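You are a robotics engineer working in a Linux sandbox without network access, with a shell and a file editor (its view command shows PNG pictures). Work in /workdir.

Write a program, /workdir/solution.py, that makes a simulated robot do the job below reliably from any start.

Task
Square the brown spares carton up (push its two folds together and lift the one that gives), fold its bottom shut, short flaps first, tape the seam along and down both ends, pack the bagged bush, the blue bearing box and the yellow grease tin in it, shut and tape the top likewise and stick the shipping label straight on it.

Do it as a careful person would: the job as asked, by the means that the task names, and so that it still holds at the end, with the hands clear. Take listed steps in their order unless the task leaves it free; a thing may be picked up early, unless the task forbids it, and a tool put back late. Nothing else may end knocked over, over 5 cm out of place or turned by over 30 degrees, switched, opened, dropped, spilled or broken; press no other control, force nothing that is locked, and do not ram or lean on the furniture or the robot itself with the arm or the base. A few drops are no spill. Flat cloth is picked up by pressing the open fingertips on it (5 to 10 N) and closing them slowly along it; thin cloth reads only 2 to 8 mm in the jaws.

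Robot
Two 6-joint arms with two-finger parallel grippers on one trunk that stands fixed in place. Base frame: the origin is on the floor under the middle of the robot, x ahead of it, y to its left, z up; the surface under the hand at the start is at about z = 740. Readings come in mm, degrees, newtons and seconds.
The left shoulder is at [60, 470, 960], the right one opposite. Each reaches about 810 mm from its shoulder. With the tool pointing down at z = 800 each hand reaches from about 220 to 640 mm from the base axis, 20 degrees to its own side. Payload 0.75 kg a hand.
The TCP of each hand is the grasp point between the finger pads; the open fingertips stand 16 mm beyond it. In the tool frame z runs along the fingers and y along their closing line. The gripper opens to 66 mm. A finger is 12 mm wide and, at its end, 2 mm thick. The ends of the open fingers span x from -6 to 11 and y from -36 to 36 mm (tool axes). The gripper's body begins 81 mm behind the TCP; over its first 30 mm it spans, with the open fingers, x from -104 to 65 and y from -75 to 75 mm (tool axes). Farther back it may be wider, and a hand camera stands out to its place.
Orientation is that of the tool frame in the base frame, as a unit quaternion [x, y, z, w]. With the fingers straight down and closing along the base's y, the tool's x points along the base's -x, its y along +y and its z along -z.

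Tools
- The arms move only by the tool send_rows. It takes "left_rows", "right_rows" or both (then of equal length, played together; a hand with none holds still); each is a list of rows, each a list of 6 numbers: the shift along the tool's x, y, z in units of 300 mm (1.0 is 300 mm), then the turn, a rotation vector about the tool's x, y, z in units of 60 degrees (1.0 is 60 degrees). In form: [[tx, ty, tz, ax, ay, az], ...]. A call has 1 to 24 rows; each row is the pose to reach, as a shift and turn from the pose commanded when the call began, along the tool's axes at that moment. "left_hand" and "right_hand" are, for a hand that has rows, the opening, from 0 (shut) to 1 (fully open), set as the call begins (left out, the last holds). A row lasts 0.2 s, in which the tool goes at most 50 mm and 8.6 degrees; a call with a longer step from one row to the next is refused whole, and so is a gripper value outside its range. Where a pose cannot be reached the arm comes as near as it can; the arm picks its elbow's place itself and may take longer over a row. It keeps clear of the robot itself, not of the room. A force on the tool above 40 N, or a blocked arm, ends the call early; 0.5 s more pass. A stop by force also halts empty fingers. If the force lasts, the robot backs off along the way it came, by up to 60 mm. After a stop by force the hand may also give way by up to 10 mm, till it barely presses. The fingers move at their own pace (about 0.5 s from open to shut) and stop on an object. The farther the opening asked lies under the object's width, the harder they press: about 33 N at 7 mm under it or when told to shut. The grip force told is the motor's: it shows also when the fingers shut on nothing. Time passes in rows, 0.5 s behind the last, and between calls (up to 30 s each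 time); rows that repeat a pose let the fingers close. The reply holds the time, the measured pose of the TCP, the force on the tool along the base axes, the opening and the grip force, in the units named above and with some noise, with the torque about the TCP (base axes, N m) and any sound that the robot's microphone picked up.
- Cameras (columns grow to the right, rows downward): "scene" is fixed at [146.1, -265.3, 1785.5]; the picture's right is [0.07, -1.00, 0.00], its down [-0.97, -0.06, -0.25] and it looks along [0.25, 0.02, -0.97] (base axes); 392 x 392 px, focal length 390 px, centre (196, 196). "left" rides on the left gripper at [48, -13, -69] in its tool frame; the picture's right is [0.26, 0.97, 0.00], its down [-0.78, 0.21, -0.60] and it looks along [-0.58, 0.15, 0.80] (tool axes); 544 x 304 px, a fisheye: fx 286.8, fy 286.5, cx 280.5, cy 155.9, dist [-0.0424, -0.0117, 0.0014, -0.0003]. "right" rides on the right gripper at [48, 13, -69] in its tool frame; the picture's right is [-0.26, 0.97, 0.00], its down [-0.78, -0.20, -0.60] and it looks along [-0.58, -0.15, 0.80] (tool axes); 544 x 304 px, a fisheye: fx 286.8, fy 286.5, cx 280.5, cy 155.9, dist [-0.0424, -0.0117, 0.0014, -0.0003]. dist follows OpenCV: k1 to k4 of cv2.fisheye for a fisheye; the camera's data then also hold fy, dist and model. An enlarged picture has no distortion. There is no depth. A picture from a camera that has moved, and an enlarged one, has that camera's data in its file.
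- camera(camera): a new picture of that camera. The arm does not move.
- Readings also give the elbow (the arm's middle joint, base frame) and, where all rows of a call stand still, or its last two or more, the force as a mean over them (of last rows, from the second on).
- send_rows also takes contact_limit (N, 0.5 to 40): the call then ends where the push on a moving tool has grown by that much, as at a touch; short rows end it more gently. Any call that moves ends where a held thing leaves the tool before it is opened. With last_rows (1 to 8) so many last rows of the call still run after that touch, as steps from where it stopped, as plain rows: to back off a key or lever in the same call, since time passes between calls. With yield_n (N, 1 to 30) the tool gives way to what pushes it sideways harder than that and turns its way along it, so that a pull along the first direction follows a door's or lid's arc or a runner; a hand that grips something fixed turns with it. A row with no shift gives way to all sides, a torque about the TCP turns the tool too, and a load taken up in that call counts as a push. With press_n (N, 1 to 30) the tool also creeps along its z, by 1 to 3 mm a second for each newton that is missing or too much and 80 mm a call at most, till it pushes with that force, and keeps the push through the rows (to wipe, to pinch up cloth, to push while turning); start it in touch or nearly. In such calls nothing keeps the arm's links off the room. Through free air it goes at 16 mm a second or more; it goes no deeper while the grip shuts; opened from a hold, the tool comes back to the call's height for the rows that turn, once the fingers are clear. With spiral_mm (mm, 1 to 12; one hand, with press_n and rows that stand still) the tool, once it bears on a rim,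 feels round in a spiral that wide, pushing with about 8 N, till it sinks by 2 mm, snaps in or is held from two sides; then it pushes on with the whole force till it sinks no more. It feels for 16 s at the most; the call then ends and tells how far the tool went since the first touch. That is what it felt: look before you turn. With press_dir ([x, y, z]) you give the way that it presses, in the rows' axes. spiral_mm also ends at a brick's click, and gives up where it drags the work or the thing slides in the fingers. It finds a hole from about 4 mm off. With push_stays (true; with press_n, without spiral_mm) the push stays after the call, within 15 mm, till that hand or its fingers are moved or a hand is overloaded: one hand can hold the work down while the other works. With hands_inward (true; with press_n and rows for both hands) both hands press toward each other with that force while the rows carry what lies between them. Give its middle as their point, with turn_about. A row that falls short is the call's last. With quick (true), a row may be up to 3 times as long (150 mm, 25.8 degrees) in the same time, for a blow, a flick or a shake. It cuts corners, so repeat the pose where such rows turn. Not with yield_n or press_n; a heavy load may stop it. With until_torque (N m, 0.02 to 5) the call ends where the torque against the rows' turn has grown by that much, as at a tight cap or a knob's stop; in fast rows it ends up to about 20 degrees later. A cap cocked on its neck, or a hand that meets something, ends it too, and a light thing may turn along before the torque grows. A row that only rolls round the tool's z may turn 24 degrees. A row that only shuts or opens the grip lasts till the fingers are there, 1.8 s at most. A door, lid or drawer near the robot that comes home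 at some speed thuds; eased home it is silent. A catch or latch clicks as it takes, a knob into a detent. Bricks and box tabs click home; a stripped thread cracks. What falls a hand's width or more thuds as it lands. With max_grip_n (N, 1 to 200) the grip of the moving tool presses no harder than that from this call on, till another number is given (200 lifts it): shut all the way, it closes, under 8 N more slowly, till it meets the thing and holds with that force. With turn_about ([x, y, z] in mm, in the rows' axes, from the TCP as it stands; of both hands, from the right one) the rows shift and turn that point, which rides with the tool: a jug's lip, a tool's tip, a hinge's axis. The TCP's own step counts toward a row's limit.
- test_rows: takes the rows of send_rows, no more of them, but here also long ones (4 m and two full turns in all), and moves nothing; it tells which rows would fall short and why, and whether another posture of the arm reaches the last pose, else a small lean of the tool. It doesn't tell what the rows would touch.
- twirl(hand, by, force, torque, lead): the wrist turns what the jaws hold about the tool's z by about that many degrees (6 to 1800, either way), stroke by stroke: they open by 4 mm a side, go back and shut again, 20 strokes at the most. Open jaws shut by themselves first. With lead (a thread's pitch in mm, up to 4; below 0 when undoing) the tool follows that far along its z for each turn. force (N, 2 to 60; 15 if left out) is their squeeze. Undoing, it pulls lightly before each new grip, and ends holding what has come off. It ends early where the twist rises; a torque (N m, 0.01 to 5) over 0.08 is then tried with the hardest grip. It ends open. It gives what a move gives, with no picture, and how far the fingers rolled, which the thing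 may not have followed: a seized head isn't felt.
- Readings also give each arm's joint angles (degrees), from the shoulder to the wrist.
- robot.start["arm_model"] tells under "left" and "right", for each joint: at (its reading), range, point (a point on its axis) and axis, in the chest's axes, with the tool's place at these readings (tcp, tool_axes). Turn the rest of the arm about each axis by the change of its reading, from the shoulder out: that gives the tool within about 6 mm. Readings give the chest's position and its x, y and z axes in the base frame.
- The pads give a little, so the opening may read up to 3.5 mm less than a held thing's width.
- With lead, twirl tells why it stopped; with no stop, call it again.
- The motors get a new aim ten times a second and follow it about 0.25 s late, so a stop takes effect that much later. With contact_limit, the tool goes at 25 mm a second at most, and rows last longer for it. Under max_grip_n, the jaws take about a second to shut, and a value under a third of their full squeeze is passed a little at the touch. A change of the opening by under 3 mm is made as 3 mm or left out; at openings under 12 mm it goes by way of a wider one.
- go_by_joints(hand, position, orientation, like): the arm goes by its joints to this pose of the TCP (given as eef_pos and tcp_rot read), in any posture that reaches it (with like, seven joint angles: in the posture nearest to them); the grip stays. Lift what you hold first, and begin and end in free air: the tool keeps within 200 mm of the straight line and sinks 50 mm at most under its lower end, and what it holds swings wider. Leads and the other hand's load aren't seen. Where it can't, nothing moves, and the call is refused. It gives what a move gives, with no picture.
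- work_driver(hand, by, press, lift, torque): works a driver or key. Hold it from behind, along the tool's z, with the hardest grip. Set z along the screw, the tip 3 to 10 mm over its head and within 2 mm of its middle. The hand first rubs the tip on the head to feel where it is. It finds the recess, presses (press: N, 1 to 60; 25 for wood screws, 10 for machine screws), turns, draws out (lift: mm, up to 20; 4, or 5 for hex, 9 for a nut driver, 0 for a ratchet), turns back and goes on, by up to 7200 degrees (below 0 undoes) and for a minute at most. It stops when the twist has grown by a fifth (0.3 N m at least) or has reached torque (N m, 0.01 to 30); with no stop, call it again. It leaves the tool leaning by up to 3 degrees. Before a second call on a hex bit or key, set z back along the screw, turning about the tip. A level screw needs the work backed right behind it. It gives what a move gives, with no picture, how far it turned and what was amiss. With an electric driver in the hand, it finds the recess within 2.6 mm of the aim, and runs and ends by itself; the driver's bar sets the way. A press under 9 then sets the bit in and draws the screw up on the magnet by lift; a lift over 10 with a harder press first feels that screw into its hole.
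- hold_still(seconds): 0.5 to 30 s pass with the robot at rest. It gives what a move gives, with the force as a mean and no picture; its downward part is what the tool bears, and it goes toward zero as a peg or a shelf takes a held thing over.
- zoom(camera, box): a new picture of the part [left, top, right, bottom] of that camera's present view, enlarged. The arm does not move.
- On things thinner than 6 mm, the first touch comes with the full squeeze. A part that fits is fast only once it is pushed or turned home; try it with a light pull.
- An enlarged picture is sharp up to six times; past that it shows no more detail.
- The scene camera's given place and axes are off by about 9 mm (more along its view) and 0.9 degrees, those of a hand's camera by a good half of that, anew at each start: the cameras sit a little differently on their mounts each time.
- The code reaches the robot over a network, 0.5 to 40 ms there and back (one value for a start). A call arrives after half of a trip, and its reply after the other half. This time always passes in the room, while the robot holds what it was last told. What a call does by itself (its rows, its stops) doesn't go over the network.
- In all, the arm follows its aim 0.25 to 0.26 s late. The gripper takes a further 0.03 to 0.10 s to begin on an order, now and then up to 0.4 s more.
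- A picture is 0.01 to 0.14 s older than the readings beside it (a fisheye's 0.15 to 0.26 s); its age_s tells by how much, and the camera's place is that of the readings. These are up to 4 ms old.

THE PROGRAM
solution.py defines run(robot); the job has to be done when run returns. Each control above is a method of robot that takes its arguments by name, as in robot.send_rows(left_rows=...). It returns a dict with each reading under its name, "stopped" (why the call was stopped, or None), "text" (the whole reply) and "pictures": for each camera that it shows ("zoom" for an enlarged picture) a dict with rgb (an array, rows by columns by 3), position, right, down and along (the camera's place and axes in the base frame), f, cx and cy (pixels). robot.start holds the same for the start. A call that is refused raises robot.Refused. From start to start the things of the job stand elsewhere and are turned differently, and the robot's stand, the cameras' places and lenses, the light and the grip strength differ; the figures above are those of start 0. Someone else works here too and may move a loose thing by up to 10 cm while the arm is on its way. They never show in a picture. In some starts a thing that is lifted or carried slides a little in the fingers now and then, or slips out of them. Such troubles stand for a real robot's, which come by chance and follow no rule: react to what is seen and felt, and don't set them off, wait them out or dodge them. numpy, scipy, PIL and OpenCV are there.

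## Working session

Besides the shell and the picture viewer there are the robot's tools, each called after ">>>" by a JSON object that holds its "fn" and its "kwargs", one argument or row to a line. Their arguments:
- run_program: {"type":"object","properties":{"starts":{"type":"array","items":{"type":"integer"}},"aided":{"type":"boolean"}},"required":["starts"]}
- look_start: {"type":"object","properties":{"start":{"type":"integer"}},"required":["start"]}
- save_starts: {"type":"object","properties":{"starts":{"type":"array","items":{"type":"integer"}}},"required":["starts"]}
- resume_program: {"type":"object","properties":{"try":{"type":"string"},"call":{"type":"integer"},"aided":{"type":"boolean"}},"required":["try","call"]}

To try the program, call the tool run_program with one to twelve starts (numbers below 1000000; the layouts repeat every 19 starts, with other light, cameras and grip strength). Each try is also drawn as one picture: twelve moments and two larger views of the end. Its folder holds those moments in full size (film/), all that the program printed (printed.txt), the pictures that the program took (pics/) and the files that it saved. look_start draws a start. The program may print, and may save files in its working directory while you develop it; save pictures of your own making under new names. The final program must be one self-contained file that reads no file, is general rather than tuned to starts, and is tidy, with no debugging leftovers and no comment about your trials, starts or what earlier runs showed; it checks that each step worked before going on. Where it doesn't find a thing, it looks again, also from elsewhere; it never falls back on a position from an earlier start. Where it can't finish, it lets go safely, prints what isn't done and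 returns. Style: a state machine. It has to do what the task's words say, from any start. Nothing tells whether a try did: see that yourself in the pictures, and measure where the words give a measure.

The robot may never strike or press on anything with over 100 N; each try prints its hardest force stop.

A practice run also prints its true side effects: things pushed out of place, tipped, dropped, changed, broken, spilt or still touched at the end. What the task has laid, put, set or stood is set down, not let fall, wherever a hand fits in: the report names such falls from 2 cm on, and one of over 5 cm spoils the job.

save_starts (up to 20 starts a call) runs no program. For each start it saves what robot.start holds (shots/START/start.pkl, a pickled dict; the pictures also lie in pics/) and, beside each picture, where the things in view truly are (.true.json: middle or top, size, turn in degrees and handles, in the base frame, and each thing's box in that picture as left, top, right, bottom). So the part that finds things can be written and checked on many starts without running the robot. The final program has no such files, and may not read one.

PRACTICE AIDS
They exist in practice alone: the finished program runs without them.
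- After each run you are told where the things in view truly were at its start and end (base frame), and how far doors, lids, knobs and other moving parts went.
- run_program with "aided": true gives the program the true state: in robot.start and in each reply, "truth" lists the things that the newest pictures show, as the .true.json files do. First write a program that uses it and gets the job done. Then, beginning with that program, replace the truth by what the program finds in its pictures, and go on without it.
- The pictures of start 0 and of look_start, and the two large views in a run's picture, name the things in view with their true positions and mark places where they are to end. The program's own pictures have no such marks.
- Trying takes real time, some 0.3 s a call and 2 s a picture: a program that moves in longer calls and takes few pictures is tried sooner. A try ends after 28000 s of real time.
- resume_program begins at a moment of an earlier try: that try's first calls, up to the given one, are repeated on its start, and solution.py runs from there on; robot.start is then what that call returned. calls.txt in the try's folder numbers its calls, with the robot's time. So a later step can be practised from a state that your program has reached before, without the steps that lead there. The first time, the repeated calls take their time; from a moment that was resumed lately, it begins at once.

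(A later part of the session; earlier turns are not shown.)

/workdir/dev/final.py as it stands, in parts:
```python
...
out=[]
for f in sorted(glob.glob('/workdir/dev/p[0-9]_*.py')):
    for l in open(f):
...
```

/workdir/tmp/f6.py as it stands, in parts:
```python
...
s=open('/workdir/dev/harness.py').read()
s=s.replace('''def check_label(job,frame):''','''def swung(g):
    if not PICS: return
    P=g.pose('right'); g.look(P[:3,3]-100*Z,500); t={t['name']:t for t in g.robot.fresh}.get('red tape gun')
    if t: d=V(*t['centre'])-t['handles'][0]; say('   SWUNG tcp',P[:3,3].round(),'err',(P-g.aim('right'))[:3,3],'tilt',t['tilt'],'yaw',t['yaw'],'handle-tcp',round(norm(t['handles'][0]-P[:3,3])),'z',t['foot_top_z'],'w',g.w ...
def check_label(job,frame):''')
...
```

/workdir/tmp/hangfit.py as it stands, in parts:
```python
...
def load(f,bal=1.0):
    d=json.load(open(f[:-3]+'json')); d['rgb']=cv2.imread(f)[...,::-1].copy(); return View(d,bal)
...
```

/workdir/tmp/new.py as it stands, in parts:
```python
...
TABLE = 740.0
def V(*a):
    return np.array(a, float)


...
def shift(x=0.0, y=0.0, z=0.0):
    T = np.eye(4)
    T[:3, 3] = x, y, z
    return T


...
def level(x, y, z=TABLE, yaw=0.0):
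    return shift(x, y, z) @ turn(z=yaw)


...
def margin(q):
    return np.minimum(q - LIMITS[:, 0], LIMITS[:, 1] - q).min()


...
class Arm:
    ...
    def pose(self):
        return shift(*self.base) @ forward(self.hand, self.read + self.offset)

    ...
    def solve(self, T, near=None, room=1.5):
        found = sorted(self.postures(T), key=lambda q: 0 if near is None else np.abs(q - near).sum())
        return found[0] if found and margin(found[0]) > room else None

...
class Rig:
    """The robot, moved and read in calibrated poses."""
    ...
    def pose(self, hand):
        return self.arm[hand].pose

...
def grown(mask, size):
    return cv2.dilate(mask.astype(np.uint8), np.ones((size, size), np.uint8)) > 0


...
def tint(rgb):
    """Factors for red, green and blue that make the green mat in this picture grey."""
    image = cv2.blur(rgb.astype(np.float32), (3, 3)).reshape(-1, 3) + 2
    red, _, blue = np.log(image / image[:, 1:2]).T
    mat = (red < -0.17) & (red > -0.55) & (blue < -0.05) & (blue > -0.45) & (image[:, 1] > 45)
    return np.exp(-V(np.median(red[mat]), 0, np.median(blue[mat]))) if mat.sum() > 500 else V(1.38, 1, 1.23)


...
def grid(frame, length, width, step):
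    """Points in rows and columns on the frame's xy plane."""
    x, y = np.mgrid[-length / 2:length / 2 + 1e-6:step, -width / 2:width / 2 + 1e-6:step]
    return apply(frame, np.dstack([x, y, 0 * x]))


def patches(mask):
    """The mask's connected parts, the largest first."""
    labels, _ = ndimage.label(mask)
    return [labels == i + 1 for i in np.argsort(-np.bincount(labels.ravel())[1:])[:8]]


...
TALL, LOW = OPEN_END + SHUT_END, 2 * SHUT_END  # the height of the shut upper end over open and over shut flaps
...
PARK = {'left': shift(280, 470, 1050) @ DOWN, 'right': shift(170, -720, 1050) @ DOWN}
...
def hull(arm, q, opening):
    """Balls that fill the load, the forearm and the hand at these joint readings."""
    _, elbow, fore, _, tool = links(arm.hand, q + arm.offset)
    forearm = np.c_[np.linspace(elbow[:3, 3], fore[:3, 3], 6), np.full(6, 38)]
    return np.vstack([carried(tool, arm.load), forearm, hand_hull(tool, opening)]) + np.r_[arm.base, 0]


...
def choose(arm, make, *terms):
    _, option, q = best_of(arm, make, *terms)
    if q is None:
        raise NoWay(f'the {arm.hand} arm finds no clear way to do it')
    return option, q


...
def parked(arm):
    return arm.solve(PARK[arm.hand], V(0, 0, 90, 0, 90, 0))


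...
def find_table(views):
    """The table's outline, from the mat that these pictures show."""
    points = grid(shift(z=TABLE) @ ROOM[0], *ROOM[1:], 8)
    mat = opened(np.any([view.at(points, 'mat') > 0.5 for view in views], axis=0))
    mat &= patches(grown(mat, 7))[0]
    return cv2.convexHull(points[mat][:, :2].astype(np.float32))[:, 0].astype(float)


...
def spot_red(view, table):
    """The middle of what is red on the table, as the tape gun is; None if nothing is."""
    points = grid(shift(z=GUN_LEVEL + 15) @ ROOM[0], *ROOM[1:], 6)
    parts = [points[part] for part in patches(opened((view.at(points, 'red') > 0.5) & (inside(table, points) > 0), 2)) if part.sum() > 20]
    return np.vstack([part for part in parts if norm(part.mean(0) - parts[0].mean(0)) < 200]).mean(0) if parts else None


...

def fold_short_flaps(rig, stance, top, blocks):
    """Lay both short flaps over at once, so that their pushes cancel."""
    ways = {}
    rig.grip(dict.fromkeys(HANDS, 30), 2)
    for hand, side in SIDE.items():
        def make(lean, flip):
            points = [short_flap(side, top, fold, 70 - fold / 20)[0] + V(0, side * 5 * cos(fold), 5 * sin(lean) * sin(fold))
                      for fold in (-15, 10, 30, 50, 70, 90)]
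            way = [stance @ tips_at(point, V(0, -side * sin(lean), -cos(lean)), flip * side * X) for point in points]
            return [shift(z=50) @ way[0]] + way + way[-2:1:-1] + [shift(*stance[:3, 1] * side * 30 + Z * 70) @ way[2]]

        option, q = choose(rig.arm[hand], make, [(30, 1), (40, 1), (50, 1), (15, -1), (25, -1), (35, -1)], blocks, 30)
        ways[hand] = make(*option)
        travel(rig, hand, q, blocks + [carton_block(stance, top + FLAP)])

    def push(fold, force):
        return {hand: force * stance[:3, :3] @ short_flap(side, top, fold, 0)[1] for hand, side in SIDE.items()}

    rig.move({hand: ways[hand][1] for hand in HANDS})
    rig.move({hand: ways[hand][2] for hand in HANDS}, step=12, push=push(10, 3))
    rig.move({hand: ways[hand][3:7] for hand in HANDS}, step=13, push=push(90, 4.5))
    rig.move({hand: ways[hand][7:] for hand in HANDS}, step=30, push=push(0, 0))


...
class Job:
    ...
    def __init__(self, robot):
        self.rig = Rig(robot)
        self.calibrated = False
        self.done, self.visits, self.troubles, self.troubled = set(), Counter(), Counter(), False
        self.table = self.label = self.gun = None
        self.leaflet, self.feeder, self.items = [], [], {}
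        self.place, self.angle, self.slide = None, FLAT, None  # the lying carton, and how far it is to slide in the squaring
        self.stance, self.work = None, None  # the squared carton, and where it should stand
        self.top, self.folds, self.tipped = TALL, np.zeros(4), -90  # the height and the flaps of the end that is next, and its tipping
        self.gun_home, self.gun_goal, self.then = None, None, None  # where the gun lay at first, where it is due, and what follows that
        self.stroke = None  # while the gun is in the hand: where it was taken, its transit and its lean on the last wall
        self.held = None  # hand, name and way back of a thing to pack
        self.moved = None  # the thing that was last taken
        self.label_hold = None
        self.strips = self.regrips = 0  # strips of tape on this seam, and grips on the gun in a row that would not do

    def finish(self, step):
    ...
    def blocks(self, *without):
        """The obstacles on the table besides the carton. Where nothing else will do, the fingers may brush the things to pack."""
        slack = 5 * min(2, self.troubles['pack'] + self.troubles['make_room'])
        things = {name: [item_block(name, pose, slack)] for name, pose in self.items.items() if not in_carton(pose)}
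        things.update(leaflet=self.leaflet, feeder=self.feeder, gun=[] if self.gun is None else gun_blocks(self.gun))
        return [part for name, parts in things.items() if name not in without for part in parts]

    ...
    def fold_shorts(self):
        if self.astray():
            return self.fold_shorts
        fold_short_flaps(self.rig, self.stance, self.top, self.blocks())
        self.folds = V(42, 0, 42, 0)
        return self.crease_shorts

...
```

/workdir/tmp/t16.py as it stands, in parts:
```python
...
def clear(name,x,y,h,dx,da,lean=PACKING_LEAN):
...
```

View /workdir/tmp/d244.png

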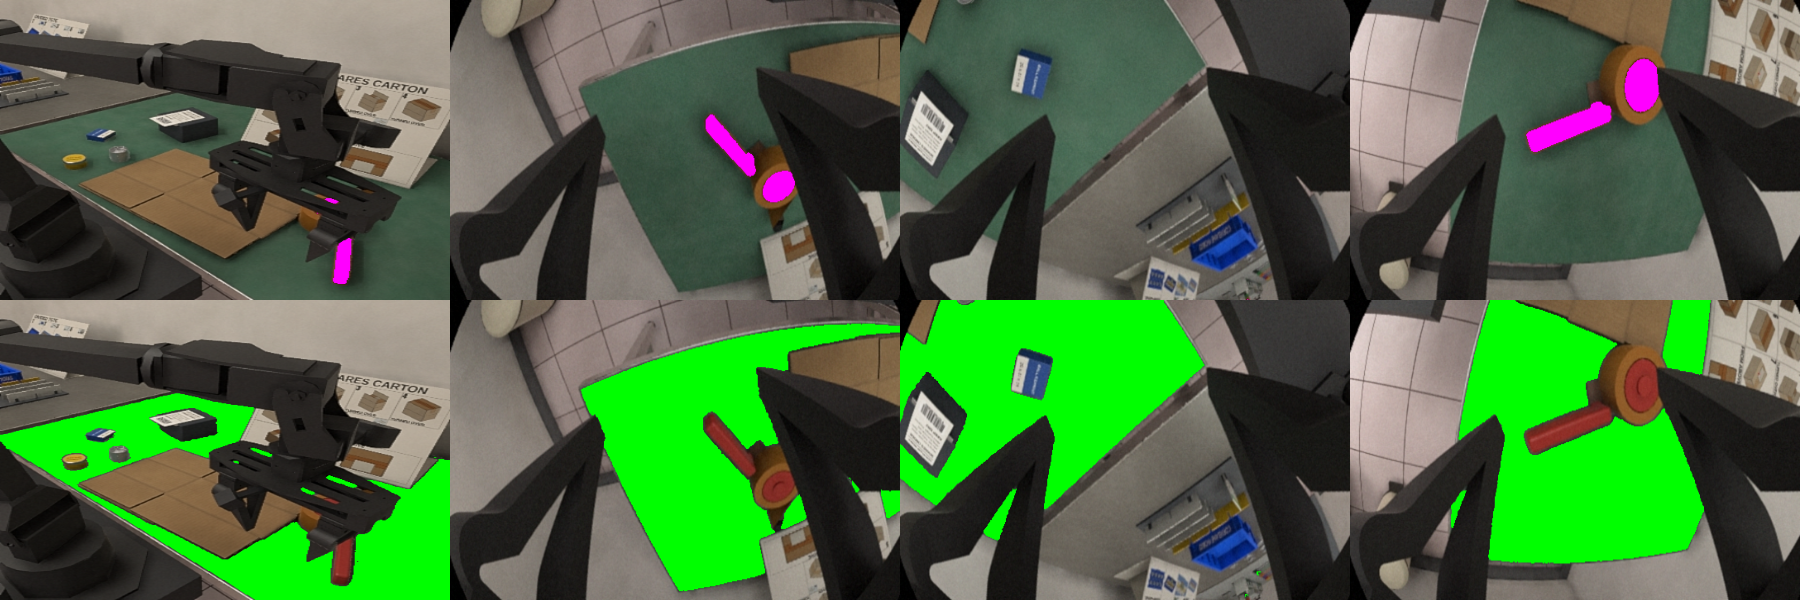

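View /workdir/tmp/a.png

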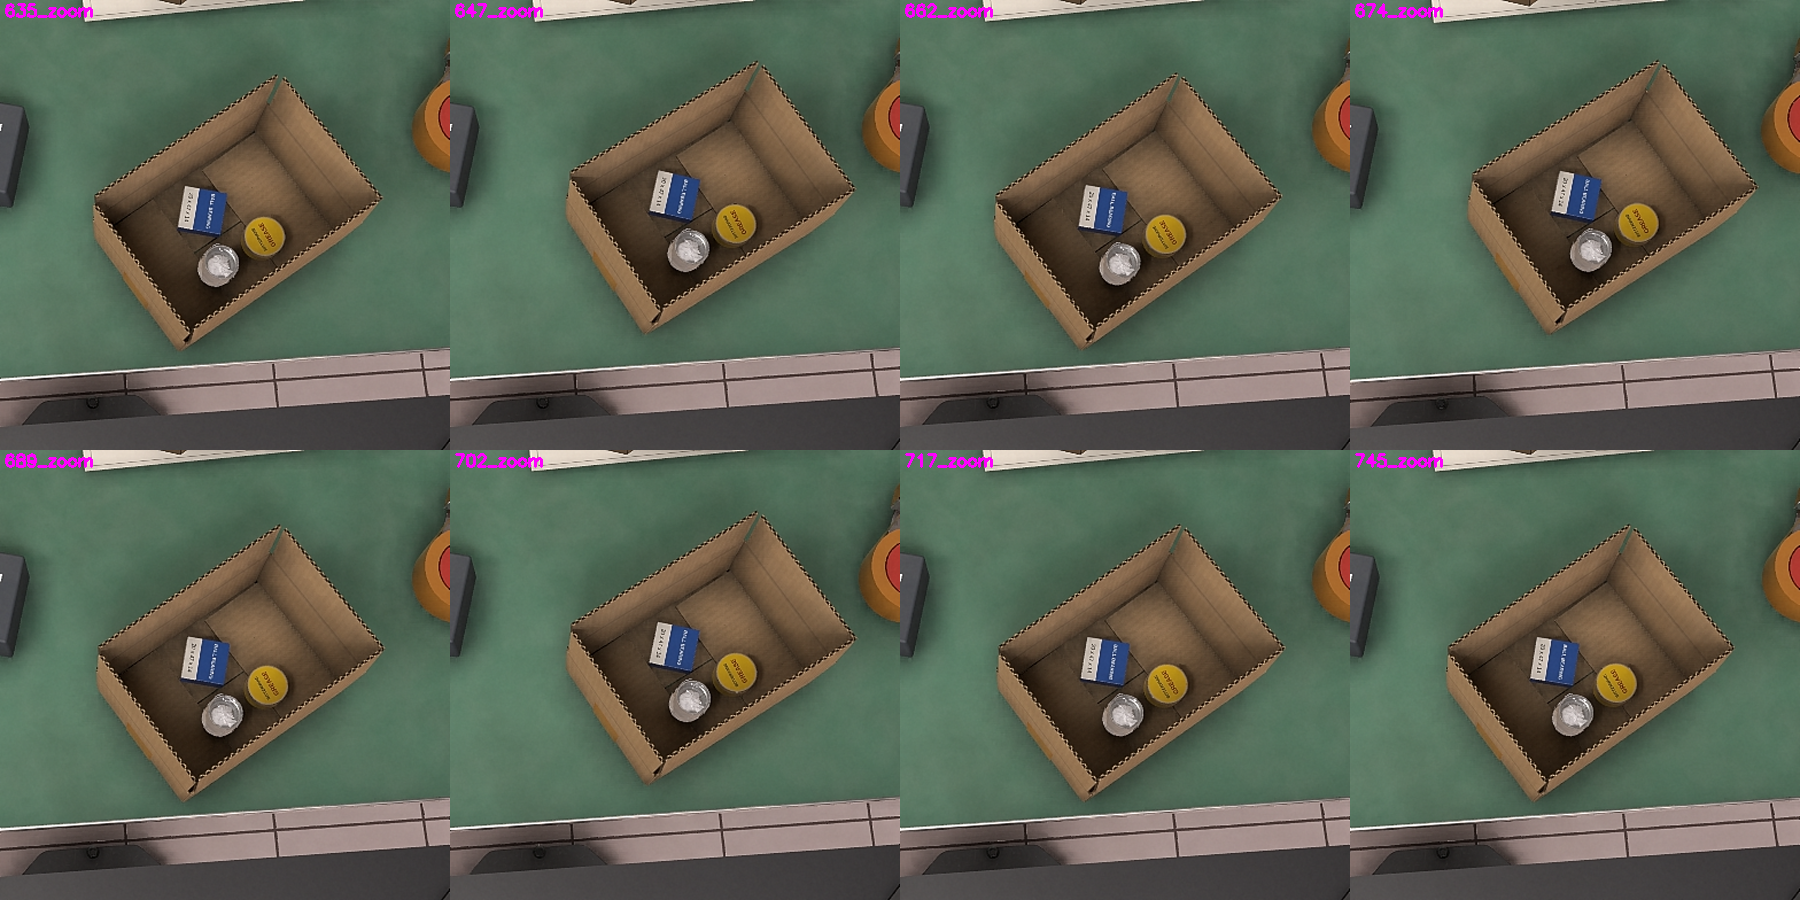

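```bash
cd /workdir; grep -n "^def parked" -A22 solution.py; grep -n "    def park" -A10 solution.py; grep -n "    def views" -A20 solution.py; grep -n "    def finish" -A8 solution.py; cat runs/110_start244/pics/000_scene.json; echo; python3 - <<'E'
import glob
def sub(old,new):
    fs=[f for f in glob.glob('dev/p[0-9]_*.py') if old in open(f).read()]
    assert len(fs)==1,(old,fs); s=open(fs[0]).read(); assert s.count(old)==1; open(fs[0],'w').write(s.replace(old,new))
sub("""    mat &= patches(grown(mat, 7))[0]
""","""    parts = patches(grown(mat, 7))  # the carton and an arm may cut it in two
    mat &= np.any([part for part in parts if part.sum() > parts[0].sum() / 5], axis=0)
""")
sub("""def fold_short_flaps(rig, stance, top, blocks):
    \"\"\"Lay both short flaps over at once, so that their pushes cancel.\"\"\"
""","""def fold_short_flaps(rig, stance, top, blocks, tried):
    \"\"\"Lay both short flaps over at once, so that their pushes cancel; holds that were tried in vain come last.\"\"\"
""")
sub("""        option, q = choose(rig.arm[hand], make, [(30, 1), (40, 1), (50, 1), (15, -1), (25, -1), (35, -1)], blocks, 30)
""","""        option, q = choose(rig.arm[hand], make, [(30, 1), (40, 1), (50, 1), (15, -1), (25, -1), (35, -1)], blocks, 30,
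                           lambda lean, flip: 200 * tried[hand, lean, flip] + 100 * tried[hand, flip])
        tried.update([(hand, *option), (hand, option[1])])
""")
sub("""        fold_short_flaps(self.rig, self.stance, self.top, self.blocks())
""","""        fold_short_flaps(self.rig, self.stance, self.top, self.blocks(), self.tried)
        self.tried.clear()
""")
sub("""        self.label_hold = None
""","""        self.label_hold = None
        self.tried = Counter()  # holds on the short flaps that did not work
""")
E
python3 dev/final.py tmp/new.py; diff solution.py tmp/new.py
cat > tmp/tb.py <<'E'
import sys,pickle
sys.argv=['x','tmp/new.py']
exec(open('tmp/hangfit.py').read().split("if __name__")[0])
old={}; exec(open('old/dev_16/solution.py').read(),old)
for r in sorted(glob.glob('runs/110_start*'))+sorted(glob.glob('runs/109_start*'))+sorted(glob.glob('runs/106_start*')):
    r+='/pics/'; fs=sorted(glob.glob(r+'*.png'),key=lambda f:int(os.path.basename(f).split('_')[0])); kinds=[f.split('_')[-1][:-4] for f in fs]
    k=[i for i in range(3,len(fs)) if kinds[i:i+3]==['scene','left','right']][1]
    bal={c:tint(cv2.imread(r+'000_%s.png'%c)[...,::-1].copy()) for c in('scene','left','right')}
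    views=[load(fs[i],bal[kinds[i]]) for i in range(k,k+3)]
    a,b=old['find_table'](views),find_table(views)
    print(r[-9:-6],views[0].pose[:3,3].round(),'same' if np.array_equal(a,b) else (a.min(0),a.max(0),b.min(0),b.max(0),spot_red(views[2],b)))
E
python3 tmp/tb.py
```

```text
723:def parked(arm):
724-    return arm.solve(PARK[arm.hand], V(0, 0, 90, 0, 90, 0))
725-
726-
727-def travel(rig, hand, q, blocks):
728-    """Go through free air to the joint readings q, by way of higher places where needed."""
729-    arm, other = rig.arm[hand], rig.arm[HANDS[hand == 'left']]
730-    other = hull(other, other.read, rig.width(other.hand))
731-
732-    def room(a, b):
733-        balls = np.vstack([hull(arm, a + (b - a) * t, rig.width(hand))
734-                           for t in np.linspace(0, 1, int(np.abs(b - a).max() / 8) + 3)[1:-1]])
735-        return min(gap(balls, [TABLE_TOP, TRUNK, *blocks]), apart(balls, other))
736-
737-    def raised(p, by):
738-        return V(p[0], max(p[1] - by, -60), *p[2:])
739-
740-    here, park = arm.goal, parked(arm)
741-    if np.abs(q - here).max() < 1:
742-        return
743-    routes = [[q]] + [[raised(p, by), q] for by in (15, 30) for p in (here, q)]
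744-    routes += [[raised(here, by), raised(q, by), q] for by in (15, 30, 45)] + [[park, q], [raised(here, 30), park, raised(q, 30), q]]
745-    best = None
2150:    def park(self, hands=HANDS):
2151-        for hand in hands:
2152-            travel(self.rig, hand, parked(self.rig.arm[hand]), self.blocks() + self.carton())
2153-
2154-    def views(self, near, size, hands):
2155-        """Pictures of a place and then of the whole table, from ever more standpoints."""
2156-        if near is not None:
2157-            yield self.rig.look(near, size)
2158-        yield self.rig.see('scene')
2159-        for point in [near] * (near is not None) + LOOKOUTS:
2160-            hand = min(hands, key=lambda hand: norm(point - SHOULDER[hand]))
2154:    def views(self, near, size, hands):
2155-        """Pictures of a place and then of the whole table, from ever more standpoints."""
2156-        if near is not None:
2157-            yield self.rig.look(near, size)
2158-        yield self.rig.see('scene')
2159-        for point in [near] * (near is not None) + LOOKOUTS:
2160-            hand = min(hands, key=lambda hand: norm(point - SHOULDER[hand]))
2161-            with suppress(Trouble):
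2162-                view = look_from(self.rig, hand, point, FROM_ABOVE, 380, self.blocks() + self.carton())
2163-                self.park([hand])
2164-                yield view
2165-
2166-    def seek(self, what, find, near=None, size=400, hands=HANDS):
2167-        """What find() makes out in the first picture that shows it."""
2168-        for view in self.views(near, size, hands):
2169-            found = find(view)
2170-            if found is not None:
2171-                return found
2172-        raise Trouble(f'the {what} is not to be seen')
2173-
2174-    def locate_flat(self):
2124:    def finish(self, step):
2125-        self.done.add(step)
2126-        self.visits, self.troubles = Counter(), Counter()
2127-
2128-    # ------------------------------------------------------------ what stands where
2129-
2130-    @property
2131-    def posture(self):
2132-        return self.top, self.folds, self.tipped
{"position": [-58.4, -884.9, 1353.9], "right": [0.7218, -0.6921, 0.0], "down": [-0.3866, -0.4031, -0.8295], "along": [0.5741, 0.5987, -0.5585], "f": 407.8, "cx": 196.0, "cy": 196.0, "age_s": 0.048}
2699 lines
940c940,941
<     mat &= patches(grown(mat, 7))[0]
---
>     parts = patches(grown(mat, 7))  # the carton and an arm may cut it in two
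>     mat &= np.any([part for part in parts if part.sum() > parts[0].sum() / 5], axis=0)
1503,1504c1504,1505
< def fold_short_flaps(rig, stance, top, blocks):
<     """Lay both short flaps over at once, so that their pushes cancel."""
---
> def fold_short_flaps(rig, stance, top, blocks, tried):
>     """Lay both short flaps over at once, so that their pushes cancel; holds that were tried in vain come last."""
1514c1515,1517
<         option, q = choose(rig.arm[hand], make, [(30, 1), (40, 1), (50, 1), (15, -1), (25, -1), (35, -1)], blocks, 30)
---
>         option, q = choose(rig.arm[hand], make, [(30, 1), (40, 1), (50, 1), (15, -1), (25, -1), (35, -1)], blocks, 30,
>                            lambda lean, flip: 200 * tried[hand, lean, flip] + 100 * tried[hand, flip])
>         tried.update([(hand, *option), (hand, option[1])])
2121a2125
>         self.tried = Counter()  # holds on the short flaps that did not work
2413c2417,2418
<         fold_short_flaps(self.rig, self.stance, self.top, self.blocks())
---
>         fold_short_flaps(self.rig, self.stance, self.top, self.blocks(), self.tried)
>         self.tried.clear()
231 [ 218.   76. 1780.] same
232 [ 168.  -32. 1828.] same
233 [ 188.  104. 1730.] same
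235 [ 126. -757. 1426.] same
236 [ 117. -286. 1759.] same
239 [ 255. -159. 1803.] same
241 [ 117.   38. 1765.] same
242 [ 196.  -78. 1779.] same
243 [ 124.  183. 1766.] same
244 [ -58. -885. 1354.] (array([ 214., -238.]), array([830., 282.]), array([ 206., -950.]), array([830., 282.]), array([ 422.71641791, -654.59701493,  784.        ]))
224 [ 128.  204. 1765.] same
225 [ -22. -410. 2091.] same
226 [ 218. -263. 1767.] same
227 [ 229.   38. 1739.] same
228 [ 227.  -79. 1803.] same
229 [  99.  -22. 1704.] same
230 [-128.    6. 2046.] same
234 [ 210.  -40. 1775.] same
237 [ -67. -154. 2091.] same
238 [ 208. -352. 1750.] same
240 [-106.  -67. 2153.] same
212 [ 250.  183. 1767.] same
213 [ 201.  266. 1780.] same
214 [ 129. -543. 2047.] same
215 [  84. -134. 1750.] same
216 [ 217.   24. 1741.] same
217 [  30. -137. 1732.] same
218 [  53. -114. 1763.] same
219 [ 113.  159. 2050.] same
220 [ 127. -135. 2133.] same
221 [  12. -124. 1824.] same
222 [ 186.   -8. 1787.] same
223 [ 222.   59. 1763.] same
```

```bash
cd /workdir; for r in runs/110_start*; do echo $r $(stat -c %y $r/pics/000_scene.png $r/film.png $r/printed.txt | cut -c12-19); done; nproc; grep -n "^PARK" -A2 solution.py; grep -n "parked(\|PARK" solution.py; grep -n "^def hull" -A14 solution.py; grep -n "^class Rig" -A22 solution.py; grep -n "^class Arm" -A22 solution.py; cat > tmp/pk.py <<'E'
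import sys,pickle
sys.argv=['x','tmp/new.py']
exec(open('tmp/hangfit.py').read().split("if __name__")[0])
st=pickle.load(open(sorted(glob.glob('shots/*/start.pkl'))[0],'rb'))
class R: start=st
rig=Rig(R()); arm=rig.arm['right']
cams={}
for f in glob.glob('runs/*/pics/000_scene.json')+glob.glob('shots/*/pics/000_scene.json'):
    cams[f.split('/')[1].split('start')[-1]]=V(*json.load(open(f))['position'])
pts=np.vstack([grid(level(390,-200,z),240,320,40).reshape(-1,3) for z in (750,880)])
def hidden(q,cam):
    b=hull(arm,q,66); d=pts-cam; d/=norm(d,axis=1,keepdims=True)
    return (norm(np.cross((b[:,:3]-cam)[None],d[:,None]),axis=2)<b[:,3]).any(1).mean()
q0=parked(arm); print(q0.round(),PARK['right'][:3,3],len(cams))
bad={k:hidden(q0,c) for k,c in cams.items()}
bad=sorted(((v,k) for k,v in bad.items() if v>0),reverse=True); print([(k,round(v,2),cams[k].round().tolist()) for v,k in bad])
for d in [(0,0,0),(60,-60,0),(120,0,0),(120,-80,0),(180,0,0),(0,-120,0),(0,-200,0),(-100,-200,0),(100,0,100),(150,0,150),(150,100,150),(100,150,200),(200,100,100),(150,-150,0),(200,-100,50)]:
    q=arm.solve(shift(*d)@PARK['right'],V(0,0,90,0,90,0))
    if q is not None: print(d,q.round(),round(margin(q)),[round(hidden(q,cams[k]),2) for v,k in bad[:8]])
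E
python3 tmp/pk.py
```

```text
runs/110_start231 00:00:00 00:00:00 13:42:04
runs/110_start232 00:00:00 00:00:00 13:34:57
runs/110_start233 00:00:00 00:00:00 13:33:57
runs/110_start235 00:00:00 00:00:00 13:39:40
runs/110_start236 00:00:00 00:00:00 13:35:48
runs/110_start239 00:00:00 00:00:00 13:34:41
runs/110_start241 00:00:00 00:00:00 13:33:20
runs/110_start242 00:00:00 00:00:00 13:40:46
runs/110_start243 00:00:00 00:00:00 13:38:38
runs/110_start244 00:00:00 00:00:00 13:13:16
2
603:PARK = {'left': shift(280, 470, 1050) @ DOWN, 'right': shift(170, -720, 1050) @ DOWN}
604-
605-
603:PARK = {'left': shift(280, 470, 1050) @ DOWN, 'right': shift(170, -720, 1050) @ DOWN}
723:def parked(arm):
724:    return arm.solve(PARK[arm.hand], V(0, 0, 90, 0, 90, 0))
740:    here, park = arm.goal, parked(arm)
897:        travel(rig, hand, parked(rig.arm[hand]), blocks)
1353:        travel(rig, 'left', parked(rig.arm['left']), blocks + [tube_block(V(*flat[:2, 3], place[2]), 98)])
2152:            travel(self.rig, hand, parked(self.rig.arm[hand]), self.blocks() + self.carton())
646:def hull(arm, q, opening):
647-    """Balls that fill the load, the forearm and the hand at these joint readings."""
648-    _, elbow, fore, _, tool = links(arm.hand, q + arm.offset)
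649-    forearm = np.c_[np.linspace(elbow[:3, 3], fore[:3, 3], 6), np.full(6, 38)]
650-    return np.vstack([carried(tool, arm.load), forearm, hand_hull(tool, opening)]) + np.r_[arm.base, 0]
651-
652-
653-def dense(way, step=35, swing=10):
654-    out = [way[0]]
655-    for A, B in zip(way, way[1:]):
656-        leg = local(A, B)
657-        count = int(max(norm(leg[:3]) / step, norm(leg[3:]) / swing)) + 1
658-        out += [A @ small(leg * j / count) for j in range(1, count + 1)]
659-    return out
660-
222:class Rig:
223-    """The robot, moved and read in calibrated poses."""
224-
225-    def __init__(self, robot):
226-        self.robot = robot
227-        self.reading = {}
228-        self.arm = {hand: Arm(hand) for hand in HANDS}
229-        self.scene_mount = np.zeros(6)
230-        self.scene_given = robot.start['pictures']['scene']
231-        self.balance = {camera: tint(data['rgb']) for camera, data in robot.start['pictures'].items()}
232-        self.note(robot.start)
233-        self.rest()
234-
235-    def rest(self):
236-        for arm in self.arm.values():
237-            arm.rest()
238-
239-    def note(self, reply):
240-        self.reading.update({k: v for k, v in reply.items() if k.startswith(HANDS)})
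241-        for hand, arm in self.arm.items():
242-            arm.read = np.delete(V(*self.reading[hand + '_joint angles']), 2)
243-            if arm.sent is not None and abs(wrap(arm.read[3] - arm.sent[3])) > 90:
244-                arm.goal, arm.sent = twin(arm.goal), twin(arm.sent)
178:class Arm:
179-    """One arm: its calibration, where it is, where it should be and what it was told."""
180-
181-    def __init__(self, hand):
182-        self.hand = hand
183-        self.offset = np.zeros(6)  # true minus read joint angles
184-        self.base = np.zeros(3)  # true minus given place of the shoulder
185-        self.mount = np.zeros(6)  # true against given place of the camera
186-        self.read = self.goal = self.sent = None
187-        self.way = np.zeros(6)  # side of the friction on which each joint lies
188-        self.trim = np.zeros(6)
189-        self.push = np.zeros(6)  # force and torque that the tool should exert
190-        self.load = NO_LOAD  # balls that fill what the hand carries, in the tool's frame
191-        self.failed = []  # poses in which a grasp has come to nothing
192-
193-    @property
194-    def pose(self):
195-        return shift(*self.base) @ forward(self.hand, self.read + self.offset)
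196-
197-    @property
198-    def aim(self):
199-        return shift(*self.base) @ forward(self.hand, self.goal + self.offset)
200-
[-66. -16. 109.   0.  87. -66.] [ 170. -720. 1050.] 144
[('29', np.float64(0.42), [-141.0, -1324.0, 1955.0]), ('235', np.float64(0.08), [126.0, -757.0, 1426.0]), ('244', np.float64(0.06), [-58.0, -885.0, 1354.0]), ('202', np.float64(0.02), [1.0, -957.0, 1881.0])]
(0, 0, 0) [-66. -16. 109.   0.  87. -66.] 39 [np.float64(0.42), np.float64(0.08), np.float64(0.06), np.float64(0.02)]
(60, -60, 0) [-61.  -1.  93.   0.  88. -61.] 38 [np.float64(0.48), np.float64(0.29), np.float64(0.0), np.float64(0.05)]
(120, 0, 0) [-47.  -4.  96.   0.  87. -47.] 39 [np.float64(0.48), np.float64(0.84), np.float64(0.0), np.float64(0.17)]
(120, -80, 0) [-55.   8.  81.   0.  90. -55.] 36 [np.float64(0.5), np.float64(0.52), np.float64(0.0), np.float64(0.09)]
(180, 0, 0) [-41.   4.  86.   0.  89. -41.] 37 [np.float64(0.42), np.float64(0.82), np.float64(0.0), np.float64(0.27)]
(0, -120, 0) [-73.   5.  86.   0.  89. -73.] 37 [np.float64(0.3), np.float64(0.0), np.float64(0.02), np.float64(0.0)]
(0, -200, 0) [-76.  21.  62.   0.  96. -76.] 30 [np.float64(0.13), np.float64(0.0), np.float64(0.35), np.float64(0.0)]
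(-100, -200, 0) [-89.  18.  67.   0.  95. -89.] 31 [np.float64(0.01), np.float64(0.0), np.float64(0.83), np.float64(0.0)]
(100, 0, 100) [-50.  -4.  77.   0. 107. -50.] 19 [np.float64(0.44), np.float64(0.73), np.float64(0.0), np.float64(0.31)]
(150, 0, 150) [-44.   8.  52.   0. 120. -44.] 6 [np.float64(0.32), np.float64(0.56), np.float64(0.0), np.float64(0.38)]
(150, 100, 150) [-30.  -5.  68.   0. 117. -30.] 9 [np.float64(0.13), np.float64(0.0), np.float64(0.0), np.float64(0.49)]
(200, 100, 100) [-26.  -0.  73.   0. 107. -26.] 19 [np.float64(0.15), np.float64(0.1), np.float64(0.0), np.float64(0.45)]
(150, -150, 0) [-57.  25.  57.   0.  98. -57.] 28 [np.float64(0.29), np.float64(0.1), np.float64(0.06), np.float64(0.02)]
(200, -100, 50) [-48.  25.  46.   0. 108. -48.] 18 [np.float64(0.33), np.float64(0.35), np.float64(0.0), np.float64(0.06)]
```

```bash
cd /workdir; cp tmp/new.py solution.py; mkdir -p old/dev_17; cp dev/p[0-9]_*.py solution.py old/dev_17/; cat > tmp/fs.py <<'E'
import sys,pickle
sys.argv=['x','solution.py']
exec(open('tmp/hangfit.py').read().split("if __name__")[0])
st=pickle.load(open(sorted(glob.glob('shots/*/start.pkl'))[0],'rb'))
class R: start=st
rig=Rig(R()); rig.grip=rig.move=lambda *a,**k:None
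travel=lambda *a:None
tried=Counter()
for i in range(3):
    fold_short_flaps(rig,level(395,-200,TABLE,28),LOW,[],tried); print([k for k in tried if len(k)==3])
E
python3 tmp/fs.py
```

```text
[('left', 40, 1), ('right', 15, -1)]
[('left', 40, 1), ('right', 15, -1), ('left', 30, 1), ('right', 30, 1)]
[('left', 40, 1), ('right', 15, -1), ('left', 30, 1), ('right', 30, 1), ('left', 50, 1), ('right', 35, -1)]
```

>>> {"fn": "run_program", "kwargs": {
  "starts": [232,244,245,246,247,251]
}}

```text
start 232: the program ran to its end; ended at 921 s after 590 calls; force stops 1, the hardest at 42 N; side effects: none; picture: runs/111_start232/film.png
truly, at the start (base frame, mm): brown spares carton middle [344.0, -136.0, 742.0], turned -80.0 degrees; bagged bush middle [350.0, 161.0, 760.0], turned -141.0 degrees; brown spares carton inside top [300.0, -144.0, 828.0], turned -80.0 degrees; blue bearing box middle [393.0, 317.0, 751.0], turned -76.0 degrees; yellow grease tin middle [508.0, 260.0, 755.0], turned -148.0 degrees; shipping label middle [480.0, 119.0, 815.0], turned -104.0 degrees; brown spares carton left wall middle [338.0, -101.0, 749.0], turned to 2.0 degrees (shut 90.0, open 0.0); label feeder middle [505.0, 113.0, 777.0], turned -104.0 degrees; brown spares carton left bottom flap middle [250.0, -117.0, 749.0], turned to 0.0 degrees (shut 90.0, open 0.0); brown spares carton front bottom flap middle [252.0, -152.0, 742.0], turned to 0.0 degrees (shut 90.0, open 0.0); brown spares carton left top flap middle [427.0, -86.0, 749.0], turned to 0.0 degrees (shut 90.0, open 0.0); brown spares carton front top flap middle [437.0, -120.0, 742.0], turned to 0.0 degrees (shut 90.0, open 0.0); brown spares carton back wall middle [373.0, -304.0, 752.0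], turned to 178.0 degrees (shut 90.0, open 0.0); brown spares carton back bottom flap middle [281.0, -319.0, 752.0], turned to 0.0 degrees (shut 90.0, open 0.0); brown spares carton back top flap middle [465.0, -288.0, 752.0], turned to 0.0 degrees (shut 90.0, open 0.0)
truly, at the end (base frame, mm): brown spares carton middle [474.0, -168.0, 793.0], turned -62.0 degrees; bagged bush middle [359.0, -206.0, 766.0], turned -17.0 degrees; brown spares carton inside top [398.0, -210.0, 748.0], turned -62.0 degrees; blue bearing box middle [428.0, -198.0, 756.0], turned 163.0 degrees; yellow grease tin middle [393.0, -260.0, 762.0], turned 24.0 degrees; shipping label middle [480.0, 119.0, 815.0], turned -104.0 degrees; cross divider middle [485.0, 668.0, 768.0], turned 0.0 degrees; cross divider middle [485.0, 716.0, 768.0], turned 0.0 degrees; divider stand middle [433.0, 740.0, 753.0], turned -90.0 degrees
truly, parts that move: brown spares carton left wall turns from 90 (shut) to 0 (open) degrees: 2 at the start, 2 to 135.1 on the way, 89 at the end; brown spares carton left bottom flap turns from 90 (shut) to 0 (open) degrees: 0 at the start, 0 to 170.6 on the way, 89.7 at the end; brown spares carton front bottom flap turns from 90 (shut) to 0 (open) degrees: 0 at the start, 0 to 90.3 on the way, 90 at the end; brown spares carton left top flap turns from 90 (shut) to 0 (open) degrees: 0 at the start, 0 to 2.2 on the way, 1.5 at the end; brown spares carton front top flap turns from 90 (shut) to 0 (open) degrees: 0 at the start, -17.4 to 4.3 on the way, -2.6 at the end; brown spares carton back wall turns from 90 (shut) to 0 (open) degrees: 178 at the start, 45 to 178 on the way, 91 at the end; brown spares carton back bottom flap turns from 90 (shut) to 0 (open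) degrees: 0 at the start, 0 to 90.3 on the way, 90 at the end; brown spares carton back top flap turns from 90 (shut) to 0 (open) degrees: 0 at the start, -0.1 to 18.3 on the way, 5.3 at the end
fold_longs: a long flap does not go down
fold_shorts: stopped in row 5 (right hand): the arm was blocked (hand on something outside); the commanded pose is now the measured one
fold_shorts: stopped in row 5 (right hand): the arm was blocked (hand on something outside); the commanded pose is now the measured one
fold_shorts: stopped in row 4 (left hand): the force on the tool passed its limit at 42 N (the readings are from after the stop); the commanded pose is now the measured one
fold_shorts: stopped in row 5 (right hand): the arm was blocked (hand on something outside); the commanded pose is now the measured one
fold_shorts: stopped in row 5 (right hand): the arm was blocked (hand on something outside); the commanded pose is now the measured one
Not done: shut and tape its top; stick the label on

start 244: the program ran to its end; ended at 1212 s after 725 calls; force stops 0; side effects: none; picture: runs/111_start244/film.png
truly, at the start (base frame, mm): brown spares carton middle [390.0, -258.0, 742.0], turned -87.0 degrees; bagged bush middle [390.0, -87.0, 760.0], turned 17.0 degrees; brown spares carton inside top [346.0, -260.0, 828.0], turned -87.0 degrees; blue bearing box middle [437.0, 65.0, 751.0], turned 22.0 degrees; yellow grease tin middle [299.0, -51.0, 755.0], turned 149.0 degrees; shipping label middle [589.0, -56.0, 815.0], turned -99.0 degrees; brown spares carton left bottom flap middle [299.0, -227.0, 749.0], turned to 0.0 degrees (shut 90.0, open 0.0); brown spares carton left wall middle [389.0, -223.0, 749.0], turned to 2.0 degrees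 (shut 90.0, open 0.0); brown spares carton back wall middle [399.0, -427.0, 752.0], turned to 178.0 degrees (shut 90.0, open 0.0); brown spares carton front bottom flap middle [297.0, -263.0, 742.0], turned to 0.0 degrees (shut 90.0, open 0.0); brown spares carton back bottom flap middle [306.0, -432.0, 752.0], turned to 0.0 degrees (shut 90.0, open 0.0); brown spares carton front top flap middle [484.0, -253.0, 742.0], turned to 0.0 degrees (shut 90.0, open 0.0); brown spares carton left top flap middle [478.0, -218.0, 749.0], turned to 0.0 degrees (shut 90.0, open 0.0); brown spares carton back top flap middle [493.0, -422.0, 752.0], turned to 0.0 degrees (shut 90.0, open 0.0); brown spares carton right wall middle [401.0, -463.0, 745.0], turned to 2.0 degrees (shut 90.0, open 0.0); brown spares carton right bottom flap middle [312.0, -467.0, 745.0], turned to -0.0 degrees (shut 90.0, open 0.0)
truly, at the end (base frame, mm): brown spares carton middle [463.0, -144.0, 792.0], turned -62.0 degrees; shipping label middle [356.0, -217.0, 845.0], turned -151.0 degrees; cross divider middle [485.0, 518.0, 768.0], turned 0.0 degrees; cross divider middle [485.0, 566.0, 768.0], turned 0.0 degrees; divider stand middle [433.0, 590.0, 753.0], turned -90.0 degrees; cross divider middle [485.0, 614.0, 768.0], turned 0.0 degrees; red tape gun middle [462.0, -618.0, 769.0], turned 30.0 degrees
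truly, parts that move: brown spares carton left bottom flap turns from 90 (shut) to 0 (open) degrees: 0 at the start, 0 to 171.7 on the way, 89.7 at the end; brown spares carton left wall turns from 90 (shut) to 0 (open) degrees: 2 at the start, 2 to 135 on the way, 87.9 at the end; brown spares carton back wall turns from 90 (shut) to 0 (open) degrees: 178 at the start, 45 to 178 on the way, 92.1 at the end; brown spares carton front bottom flap turns from 90 (shut) to 0 (open) degrees: 0 at the start, 0 to 90.3 on the way, 90 at the end; brown spares carton back bottom flap turns from 90 (shut) to 0 (open) degrees: 0 at the start, 0 to 90.3 on the way, 90 at the end; brown spares carton front top flap turns from 90 (shut) to 0 (open) degrees: 0 at the start, 0 to 90.3 on the way, 90.2 at the end; brown spares carton left top flap turns from 90 (shut) to 0 (open) degrees: 0 at the start, 0 to 172 on the way, 90.1 at the end; brown spares carton back top flap turns from 90 (shut) to 0 (open) degrees: 0 at the start, 0 to 90.3 on the way, 89.8 at the end
check_tape: the tape does not cover the seam and both ends
Done.

start 245: the program ran to its end; ended at 967 s after 575 calls; force stops 0; side effects: none; picture: runs/111_start245/film.png
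truly, at the start (base frame, mm): brown spares carton middle [406.0, -205.0, 742.0], turned -81.0 degrees; bagged bush middle [307.0, -25.0, 760.0], turned 156.0 degrees; brown spares carton inside top [361.0, -212.0, 828.0], turned -81.0 degrees; blue bearing box middle [303.0, 199.0, 751.0], turned -69.0 degrees; yellow grease tin middle [389.0, 65.0, 755.0], turned 44.0 degrees; shipping label middle [559.0, -54.0, 815.0], turned -93.0 degrees; brown spares carton back wall middle [432.0, -373.0, 752.0], turned to 178.0 degrees (shut 90.0, open 0.0); brown spares carton back bottom flap middle [339.0, -387.0, 752.0], turned to 0.0 degrees (shut 90.0, open 0.0); brown spares carton back top flap middle [524.0, -358.0, 752.0], turned to 0.0 degrees (shut 90.0, open 0.0); brown spares carton front bottom flap middle [313.0, -219.0, 742.0], turned to 0.0 degrees (shut 90.0, open 0.0); brown spares carton left wall middle [400.0, -170.0, 749.0], turned to 2.0 degrees (shut 90.0, open 0.0); brown spares carton left bottom flap middle [311.0, -184.0, 749.0], turned to 0.0 degrees (shut 90.0, open 0.0); brown spares carton front top flap middle [498.0, -190.0, 742.0], turned to 0.0 degrees (shut 90.0, open 0.0); brown spares carton left top flap middle [489.0, -156.0, 749.0], turned to 0.0 degrees (shut 90.0, open 0.0); red tape gun middle [435.0, -604.0, 769.0], turned 3.0 degrees; label feeder middle [585.0, -56.0, 777.0], turned -93.0 degrees
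truly, at the end (base frame, mm): brown spares carton middle [433.0, -141.0, 792.0], turned -63.0 degrees; shipping label middle [401.0, -169.0, 845.0], turned -151.0 degrees; red tape gun middle [440.0, -603.0, 769.0], turned 3.0 degrees
truly, parts that move: brown spares carton back wall turns from 90 (shut) to 0 (open) degrees: 178 at the start, 45 to 178 on the way, 91.9 at the end; brown spares carton back bottom flap turns from 90 (shut) to 0 (open) degrees: 0 at the start, -1.5 to 90.3 on the way, 90 at the end; brown spares carton back top flap turns from 90 (shut) to 0 (open) degrees: 0 at the start, 0 to 90.3 on the way, 89.8 at the end; brown spares carton front bottom flap turns from 90 (shut) to 0 (open) degrees: 0 at the start, -1.5 to 90.3 on the way, 90 at the end; brown spares carton left wall turns from 90 (shut) to 0 (open) degrees: 2 at the start, 2 to 135.1 on the way, 88.1 at the end; brown spares carton left bottom flap turns from 90 (shut) to 0 (open) degrees: 0 at the start, 0 to 172 on the way, 89.7 at the end; brown spares carton front top flap turns from 90 (shut) to 0 (open) degrees: 0 at the start, -0.4 to 89.7 on the way, 89.7 at the end; brown spares carton left top flap turns from 90 (shut) to 0 (open) degrees: 0 at the start, 0 to 172 on the way, 89.9 at the end
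Done.

start 246: the program ran to its end; ended at 1341 s after 845 calls; force stops 0; side effects: none; picture: runs/111_start246/film.png
truly, at the start (base frame, mm): brown spares carton middle [380.0, -111.0, 742.0], turned -80.0 degrees; bagged bush middle [367.0, 85.0, 760.0], turned -115.0 degrees; brown spares carton inside top [336.0, -118.0, 828.0], turned -80.0 degrees; blue bearing box middle [273.0, 157.0, 751.0], turned -152.0 degrees; yellow grease tin middle [394.0, 191.0, 755.0], turned 133.0 degrees; shipping label middle [535.0, 135.0, 815.0], turned -120.0 degrees; brown spares carton left wall middle [374.0, -76.0, 749.0], turned to 2.0 degrees (shut 90.0, open 0.0); brown spares carton back wall middle [410.0, -278.0, 752.0], turned to 178.0 degrees (shut 90.0, open 0.0); brown spares carton front bottom flap middle [288.0, -127.0, 742.0], turned to 0.0 degrees (shut 90.0, open 0.0); brown spares carton left bottom flap middle [285.0, -92.0, 749.0], turned to 0.0 degrees (shut 90.0, open 0.0); brown spares carton back bottom flap middle [318.0, -294.0, 752.0], turned to 0.0 degrees (shut 90.0, open 0.0); brown spares carton front top flap middle [472.0, -94.0, 742.0], turned to 0.0 degrees (shut 90.0, open 0.0); brown spares carton left top flap middle [462.0, -60.0, 749.0], turned to 0.0 degrees (shut 90.0, open 0.0); brown spares carton back top flap middle [503.0, -261.0, 752.0], turned to 0.0 degrees (shut 90.0, open 0.0); label feeder middle [558.0, 122.0, 777.0], turned -120.0 degrees; red tape gun middle [398.0, -489.0, 769.0], turned 5.0 degrees
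truly, at the end (base frame, mm): brown spares carton middle [427.0, -140.0, 792.0], turned -61.0 degrees; shipping label middle [387.0, -170.0, 845.0], turned -152.0 degrees
truly, parts that move: brown spares carton left wall turns from 90 (shut) to 0 (open) degrees: 2 at the start, 2 to 135 on the way, 87.7 at the end; brown spares carton back wall turns from 90 (shut) to 0 (open) degrees: 178 at the start, 45 to 178 on the way, 92.3 at the end; brown spares carton front bottom flap turns from 90 (shut) to 0 (open) degrees: 0 at the start, 0 to 90.3 on the way, 90 at the end; brown spares carton left bottom flap turns from 90 (shut) to 0 (open) degrees: 0 at the start, 0 to 170.5 on the way, 89.7 at the end; brown spares carton back bottom flap turns from 90 (shut) to 0 (open) degrees: 0 at the start, 0 to 90.3 on the way, 90 at the end; brown spares carton front top flap turns from 90 (shut) to 0 (open) degrees: 0 at the start, -1.4 to 90.3 on the way, 90.2 at the end; brown spares carton left top flap turns from 90 (shut) to 0 (open) degrees: 0 at the start, 0 to 171.9 on the way, 90 at the end; brown spares carton back top flap turns from 90 (shut) to 0 (open) degrees: 0 at the start, 0 to 90.3 on the way, 89.7 at the end
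pack: stopped in row 6 (right hand): the held thing left the tool; the commanded pose is now the measured one
pack: the fingers came down on the yellow grease tin
tape: the gun is caught on the carton's edge
check_tape: the tape does not cover the seam and both ends
Done.

start 247: the program ran to its end; ended at 935 s after 572 calls; force stops 0; side effects: none; picture: runs/111_start247/film.png
truly, at the start (base frame, mm): brown spares carton middle [386.0, -213.0, 742.0], turned -79.0 degrees; bagged bush middle [295.0, 28.0, 760.0], turned -78.0 degrees; brown spares carton inside top [343.0, -222.0, 828.0], turned -79.0 degrees; blue bearing box middle [350.0, 136.0, 751.0], turned -157.0 degrees; yellow grease tin middle [474.0, 160.0, 755.0], turned 13.0 degrees; shipping label middle [515.0, 11.0, 815.0], turned -75.0 degrees; brown spares carton left wall middle [380.0, -179.0, 749.0], turned to 2.0 degrees (shut 90.0, open 0.0); brown spares carton left bottom flap middle [291.0, -196.0, 749.0], turned to 0.0 degrees (shut 90.0, open 0.0); brown spares carton front bottom flap middle [294.0, -231.0, 742.0], turned to 0.0 degrees (shut 90.0, open 0.0); brown spares carton left top flap middle [468.0, -162.0, 749.0], turned to 0.0 degrees (shut 90.0, open 0.0); brown spares carton front top flap middle [479.0, -196.0, 742.0], turned to 0.0 degrees (shut 90.0, open 0.0); brown spares carton back wall middle [418.0, -380.0, 752.0], turned to 178.0 degrees (shut 90.0, open 0.0); brown spares carton back bottom flap middle [326.0, -398.0, 752.0], turned to 0.0 degrees (shut 90.0, open 0.0); brown spares carton back top flap middle [511.0, -363.0, 752.0], turned to 0.0 degrees (shut 90.0, open 0.0); label feeder middle [540.0, 18.0, 777.0], turned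 -75.0 degrees
truly, at the end (base frame, mm): brown spares carton middle [434.0, -145.0, 792.0], turned -65.0 degrees; shipping label middle [392.0, -173.0, 845.0], turned -155.0 degrees; red tape gun middle [451.0, -612.0, 769.0], turned 10.0 degrees
truly, parts that move: brown spares carton left wall turns from 90 (shut) to 0 (open) degrees: 2 at the start, 2 to 135.1 on the way, 87.7 at the end; brown spares carton left bottom flap turns from 90 (shut) to 0 (open) degrees: 0 at the start, 0 to 172 on the way, 89.7 at the end; brown spares carton front bottom flap turns from 90 (shut) to 0 (open) degrees: 0 at the start, 0 to 90.3 on the way, 90 at the end; brown spares carton left top flap turns from 90 (shut) to 0 (open) degrees: 0 at the start, 0 to 172 on the way, 90 at the end; brown spares carton front top flap turns from 90 (shut) to 0 (open) degrees: 0 at the start, 0 to 90.3 on the way, 90.3 at the end; brown spares carton back wall turns from 90 (shut) to 0 (open) degrees: 178 at the start, 45 to 178 on the way, 92.3 at the end; brown spares carton back bottom flap turns from 90 (shut) to 0 (open) degrees: 0 at the start, 0 to 90.3 on the way, 90 at the end; brown spares carton back top flap turns from 90 (shut) to 0 (open) degrees: 0 at the start, 0 to 90.3 on the way, 89.7 at the end
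Done.

start 251: the program ran to its end; ended at 1000 s after 632 calls; force stops 0; side effects: none; picture: runs/111_start251/film.png
truly, at the start (base frame, mm): brown spares carton middle [344.0, -136.0, 742.0], turned -80.0 degrees; bagged bush middle [350.0, 161.0, 760.0], turned -141.0 degrees; brown spares carton inside top [300.0, -144.0, 828.0], turned -80.0 degrees; blue bearing box middle [393.0, 317.0, 751.0], turned -76.0 degrees; yellow grease tin middle [508.0, 260.0, 755.0], turned -148.0 degrees; shipping label middle [480.0, 119.0, 815.0], turned -104.0 degrees; label feeder middle [505.0, 113.0, 777.0], turned -104.0 degrees; brown spares carton left wall middle [338.0, -101.0, 749.0], turned to 2.0 degrees (shut 90.0, open 0.0); brown spares carton left bottom flap middle [250.0, -117.0, 749.0], turned to 0.0 degrees (shut 90.0, open 0.0); brown spares carton left top flap middle [427.0, -86.0, 749.0], turned to 0.0 degrees (shut 90.0, open 0.0); brown spares carton front bottom flap middle [252.0, -152.0, 742.0], turned to 0.0 degrees (shut 90.0, open 0.0); brown spares carton front top flap middle [437.0, -120.0, 742.0], turned to 0.0 degrees (shut 90.0, open 0.0); brown spares carton back wall middle [373.0, -304.0, 752.0], turned to 178.0 degrees (shut 90.0, open 0.0); brown spares carton back bottom flap middle [281.0, -319.0, 752.0], turned to 0.0 degrees (shut 90.0, open 0.0); brown spares carton back top flap middle [465.0, -288.0, 752.0], turned to 0.0 degrees (shut 90.0, open 0.0)
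truly, at the end (base frame, mm): brown spares carton middle [461.0, -128.0, 792.0], turned -62.0 degrees; shipping label middle [344.0, -188.0, 845.0], turned -155.0 degrees; divider stand middle [433.0, 740.0, 753.0], turned -90.0 degrees
truly, parts that move: brown spares carton left wall turns from 90 (shut) to 0 (open) degrees: 2 at the start, 2 to 135 on the way, 87.8 at the end; brown spares carton left bottom flap turns from 90 (shut) to 0 (open) degrees: 0 at the start, 0 to 172 on the way, 89.7 at the end; brown spares carton left top flap turns from 90 (shut) to 0 (open) degrees: 0 at the start, 0 to 172 on the way, 90.1 at the end; brown spares carton front bottom flap turns from 90 (shut) to 0 (open) degrees: 0 at the start, 0 to 90.3 on the way, 90 at the end; brown spares carton front top flap turns from 90 (shut) to 0 (open) degrees: 0 at the start, -1.8 to 90.3 on the way, 90.3 at the end; brown spares carton back wall turns from 90 (shut) to 0 (open) degrees: 178 at the start, 45 to 178 on the way, 92.2 at the end; brown spares carton back bottom flap turns from 90 (shut) to 0 (open) degrees: 0 at the start, 0 to 90.3 on the way, 90 at the end; brown spares carton back top flap turns from 90 (shut) to 0 (open) degrees: 0 at the start, -0.3 to 90.3 on the way, 89.8 at the end
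pack: the jaws missed the blue bearing box
Done.
```

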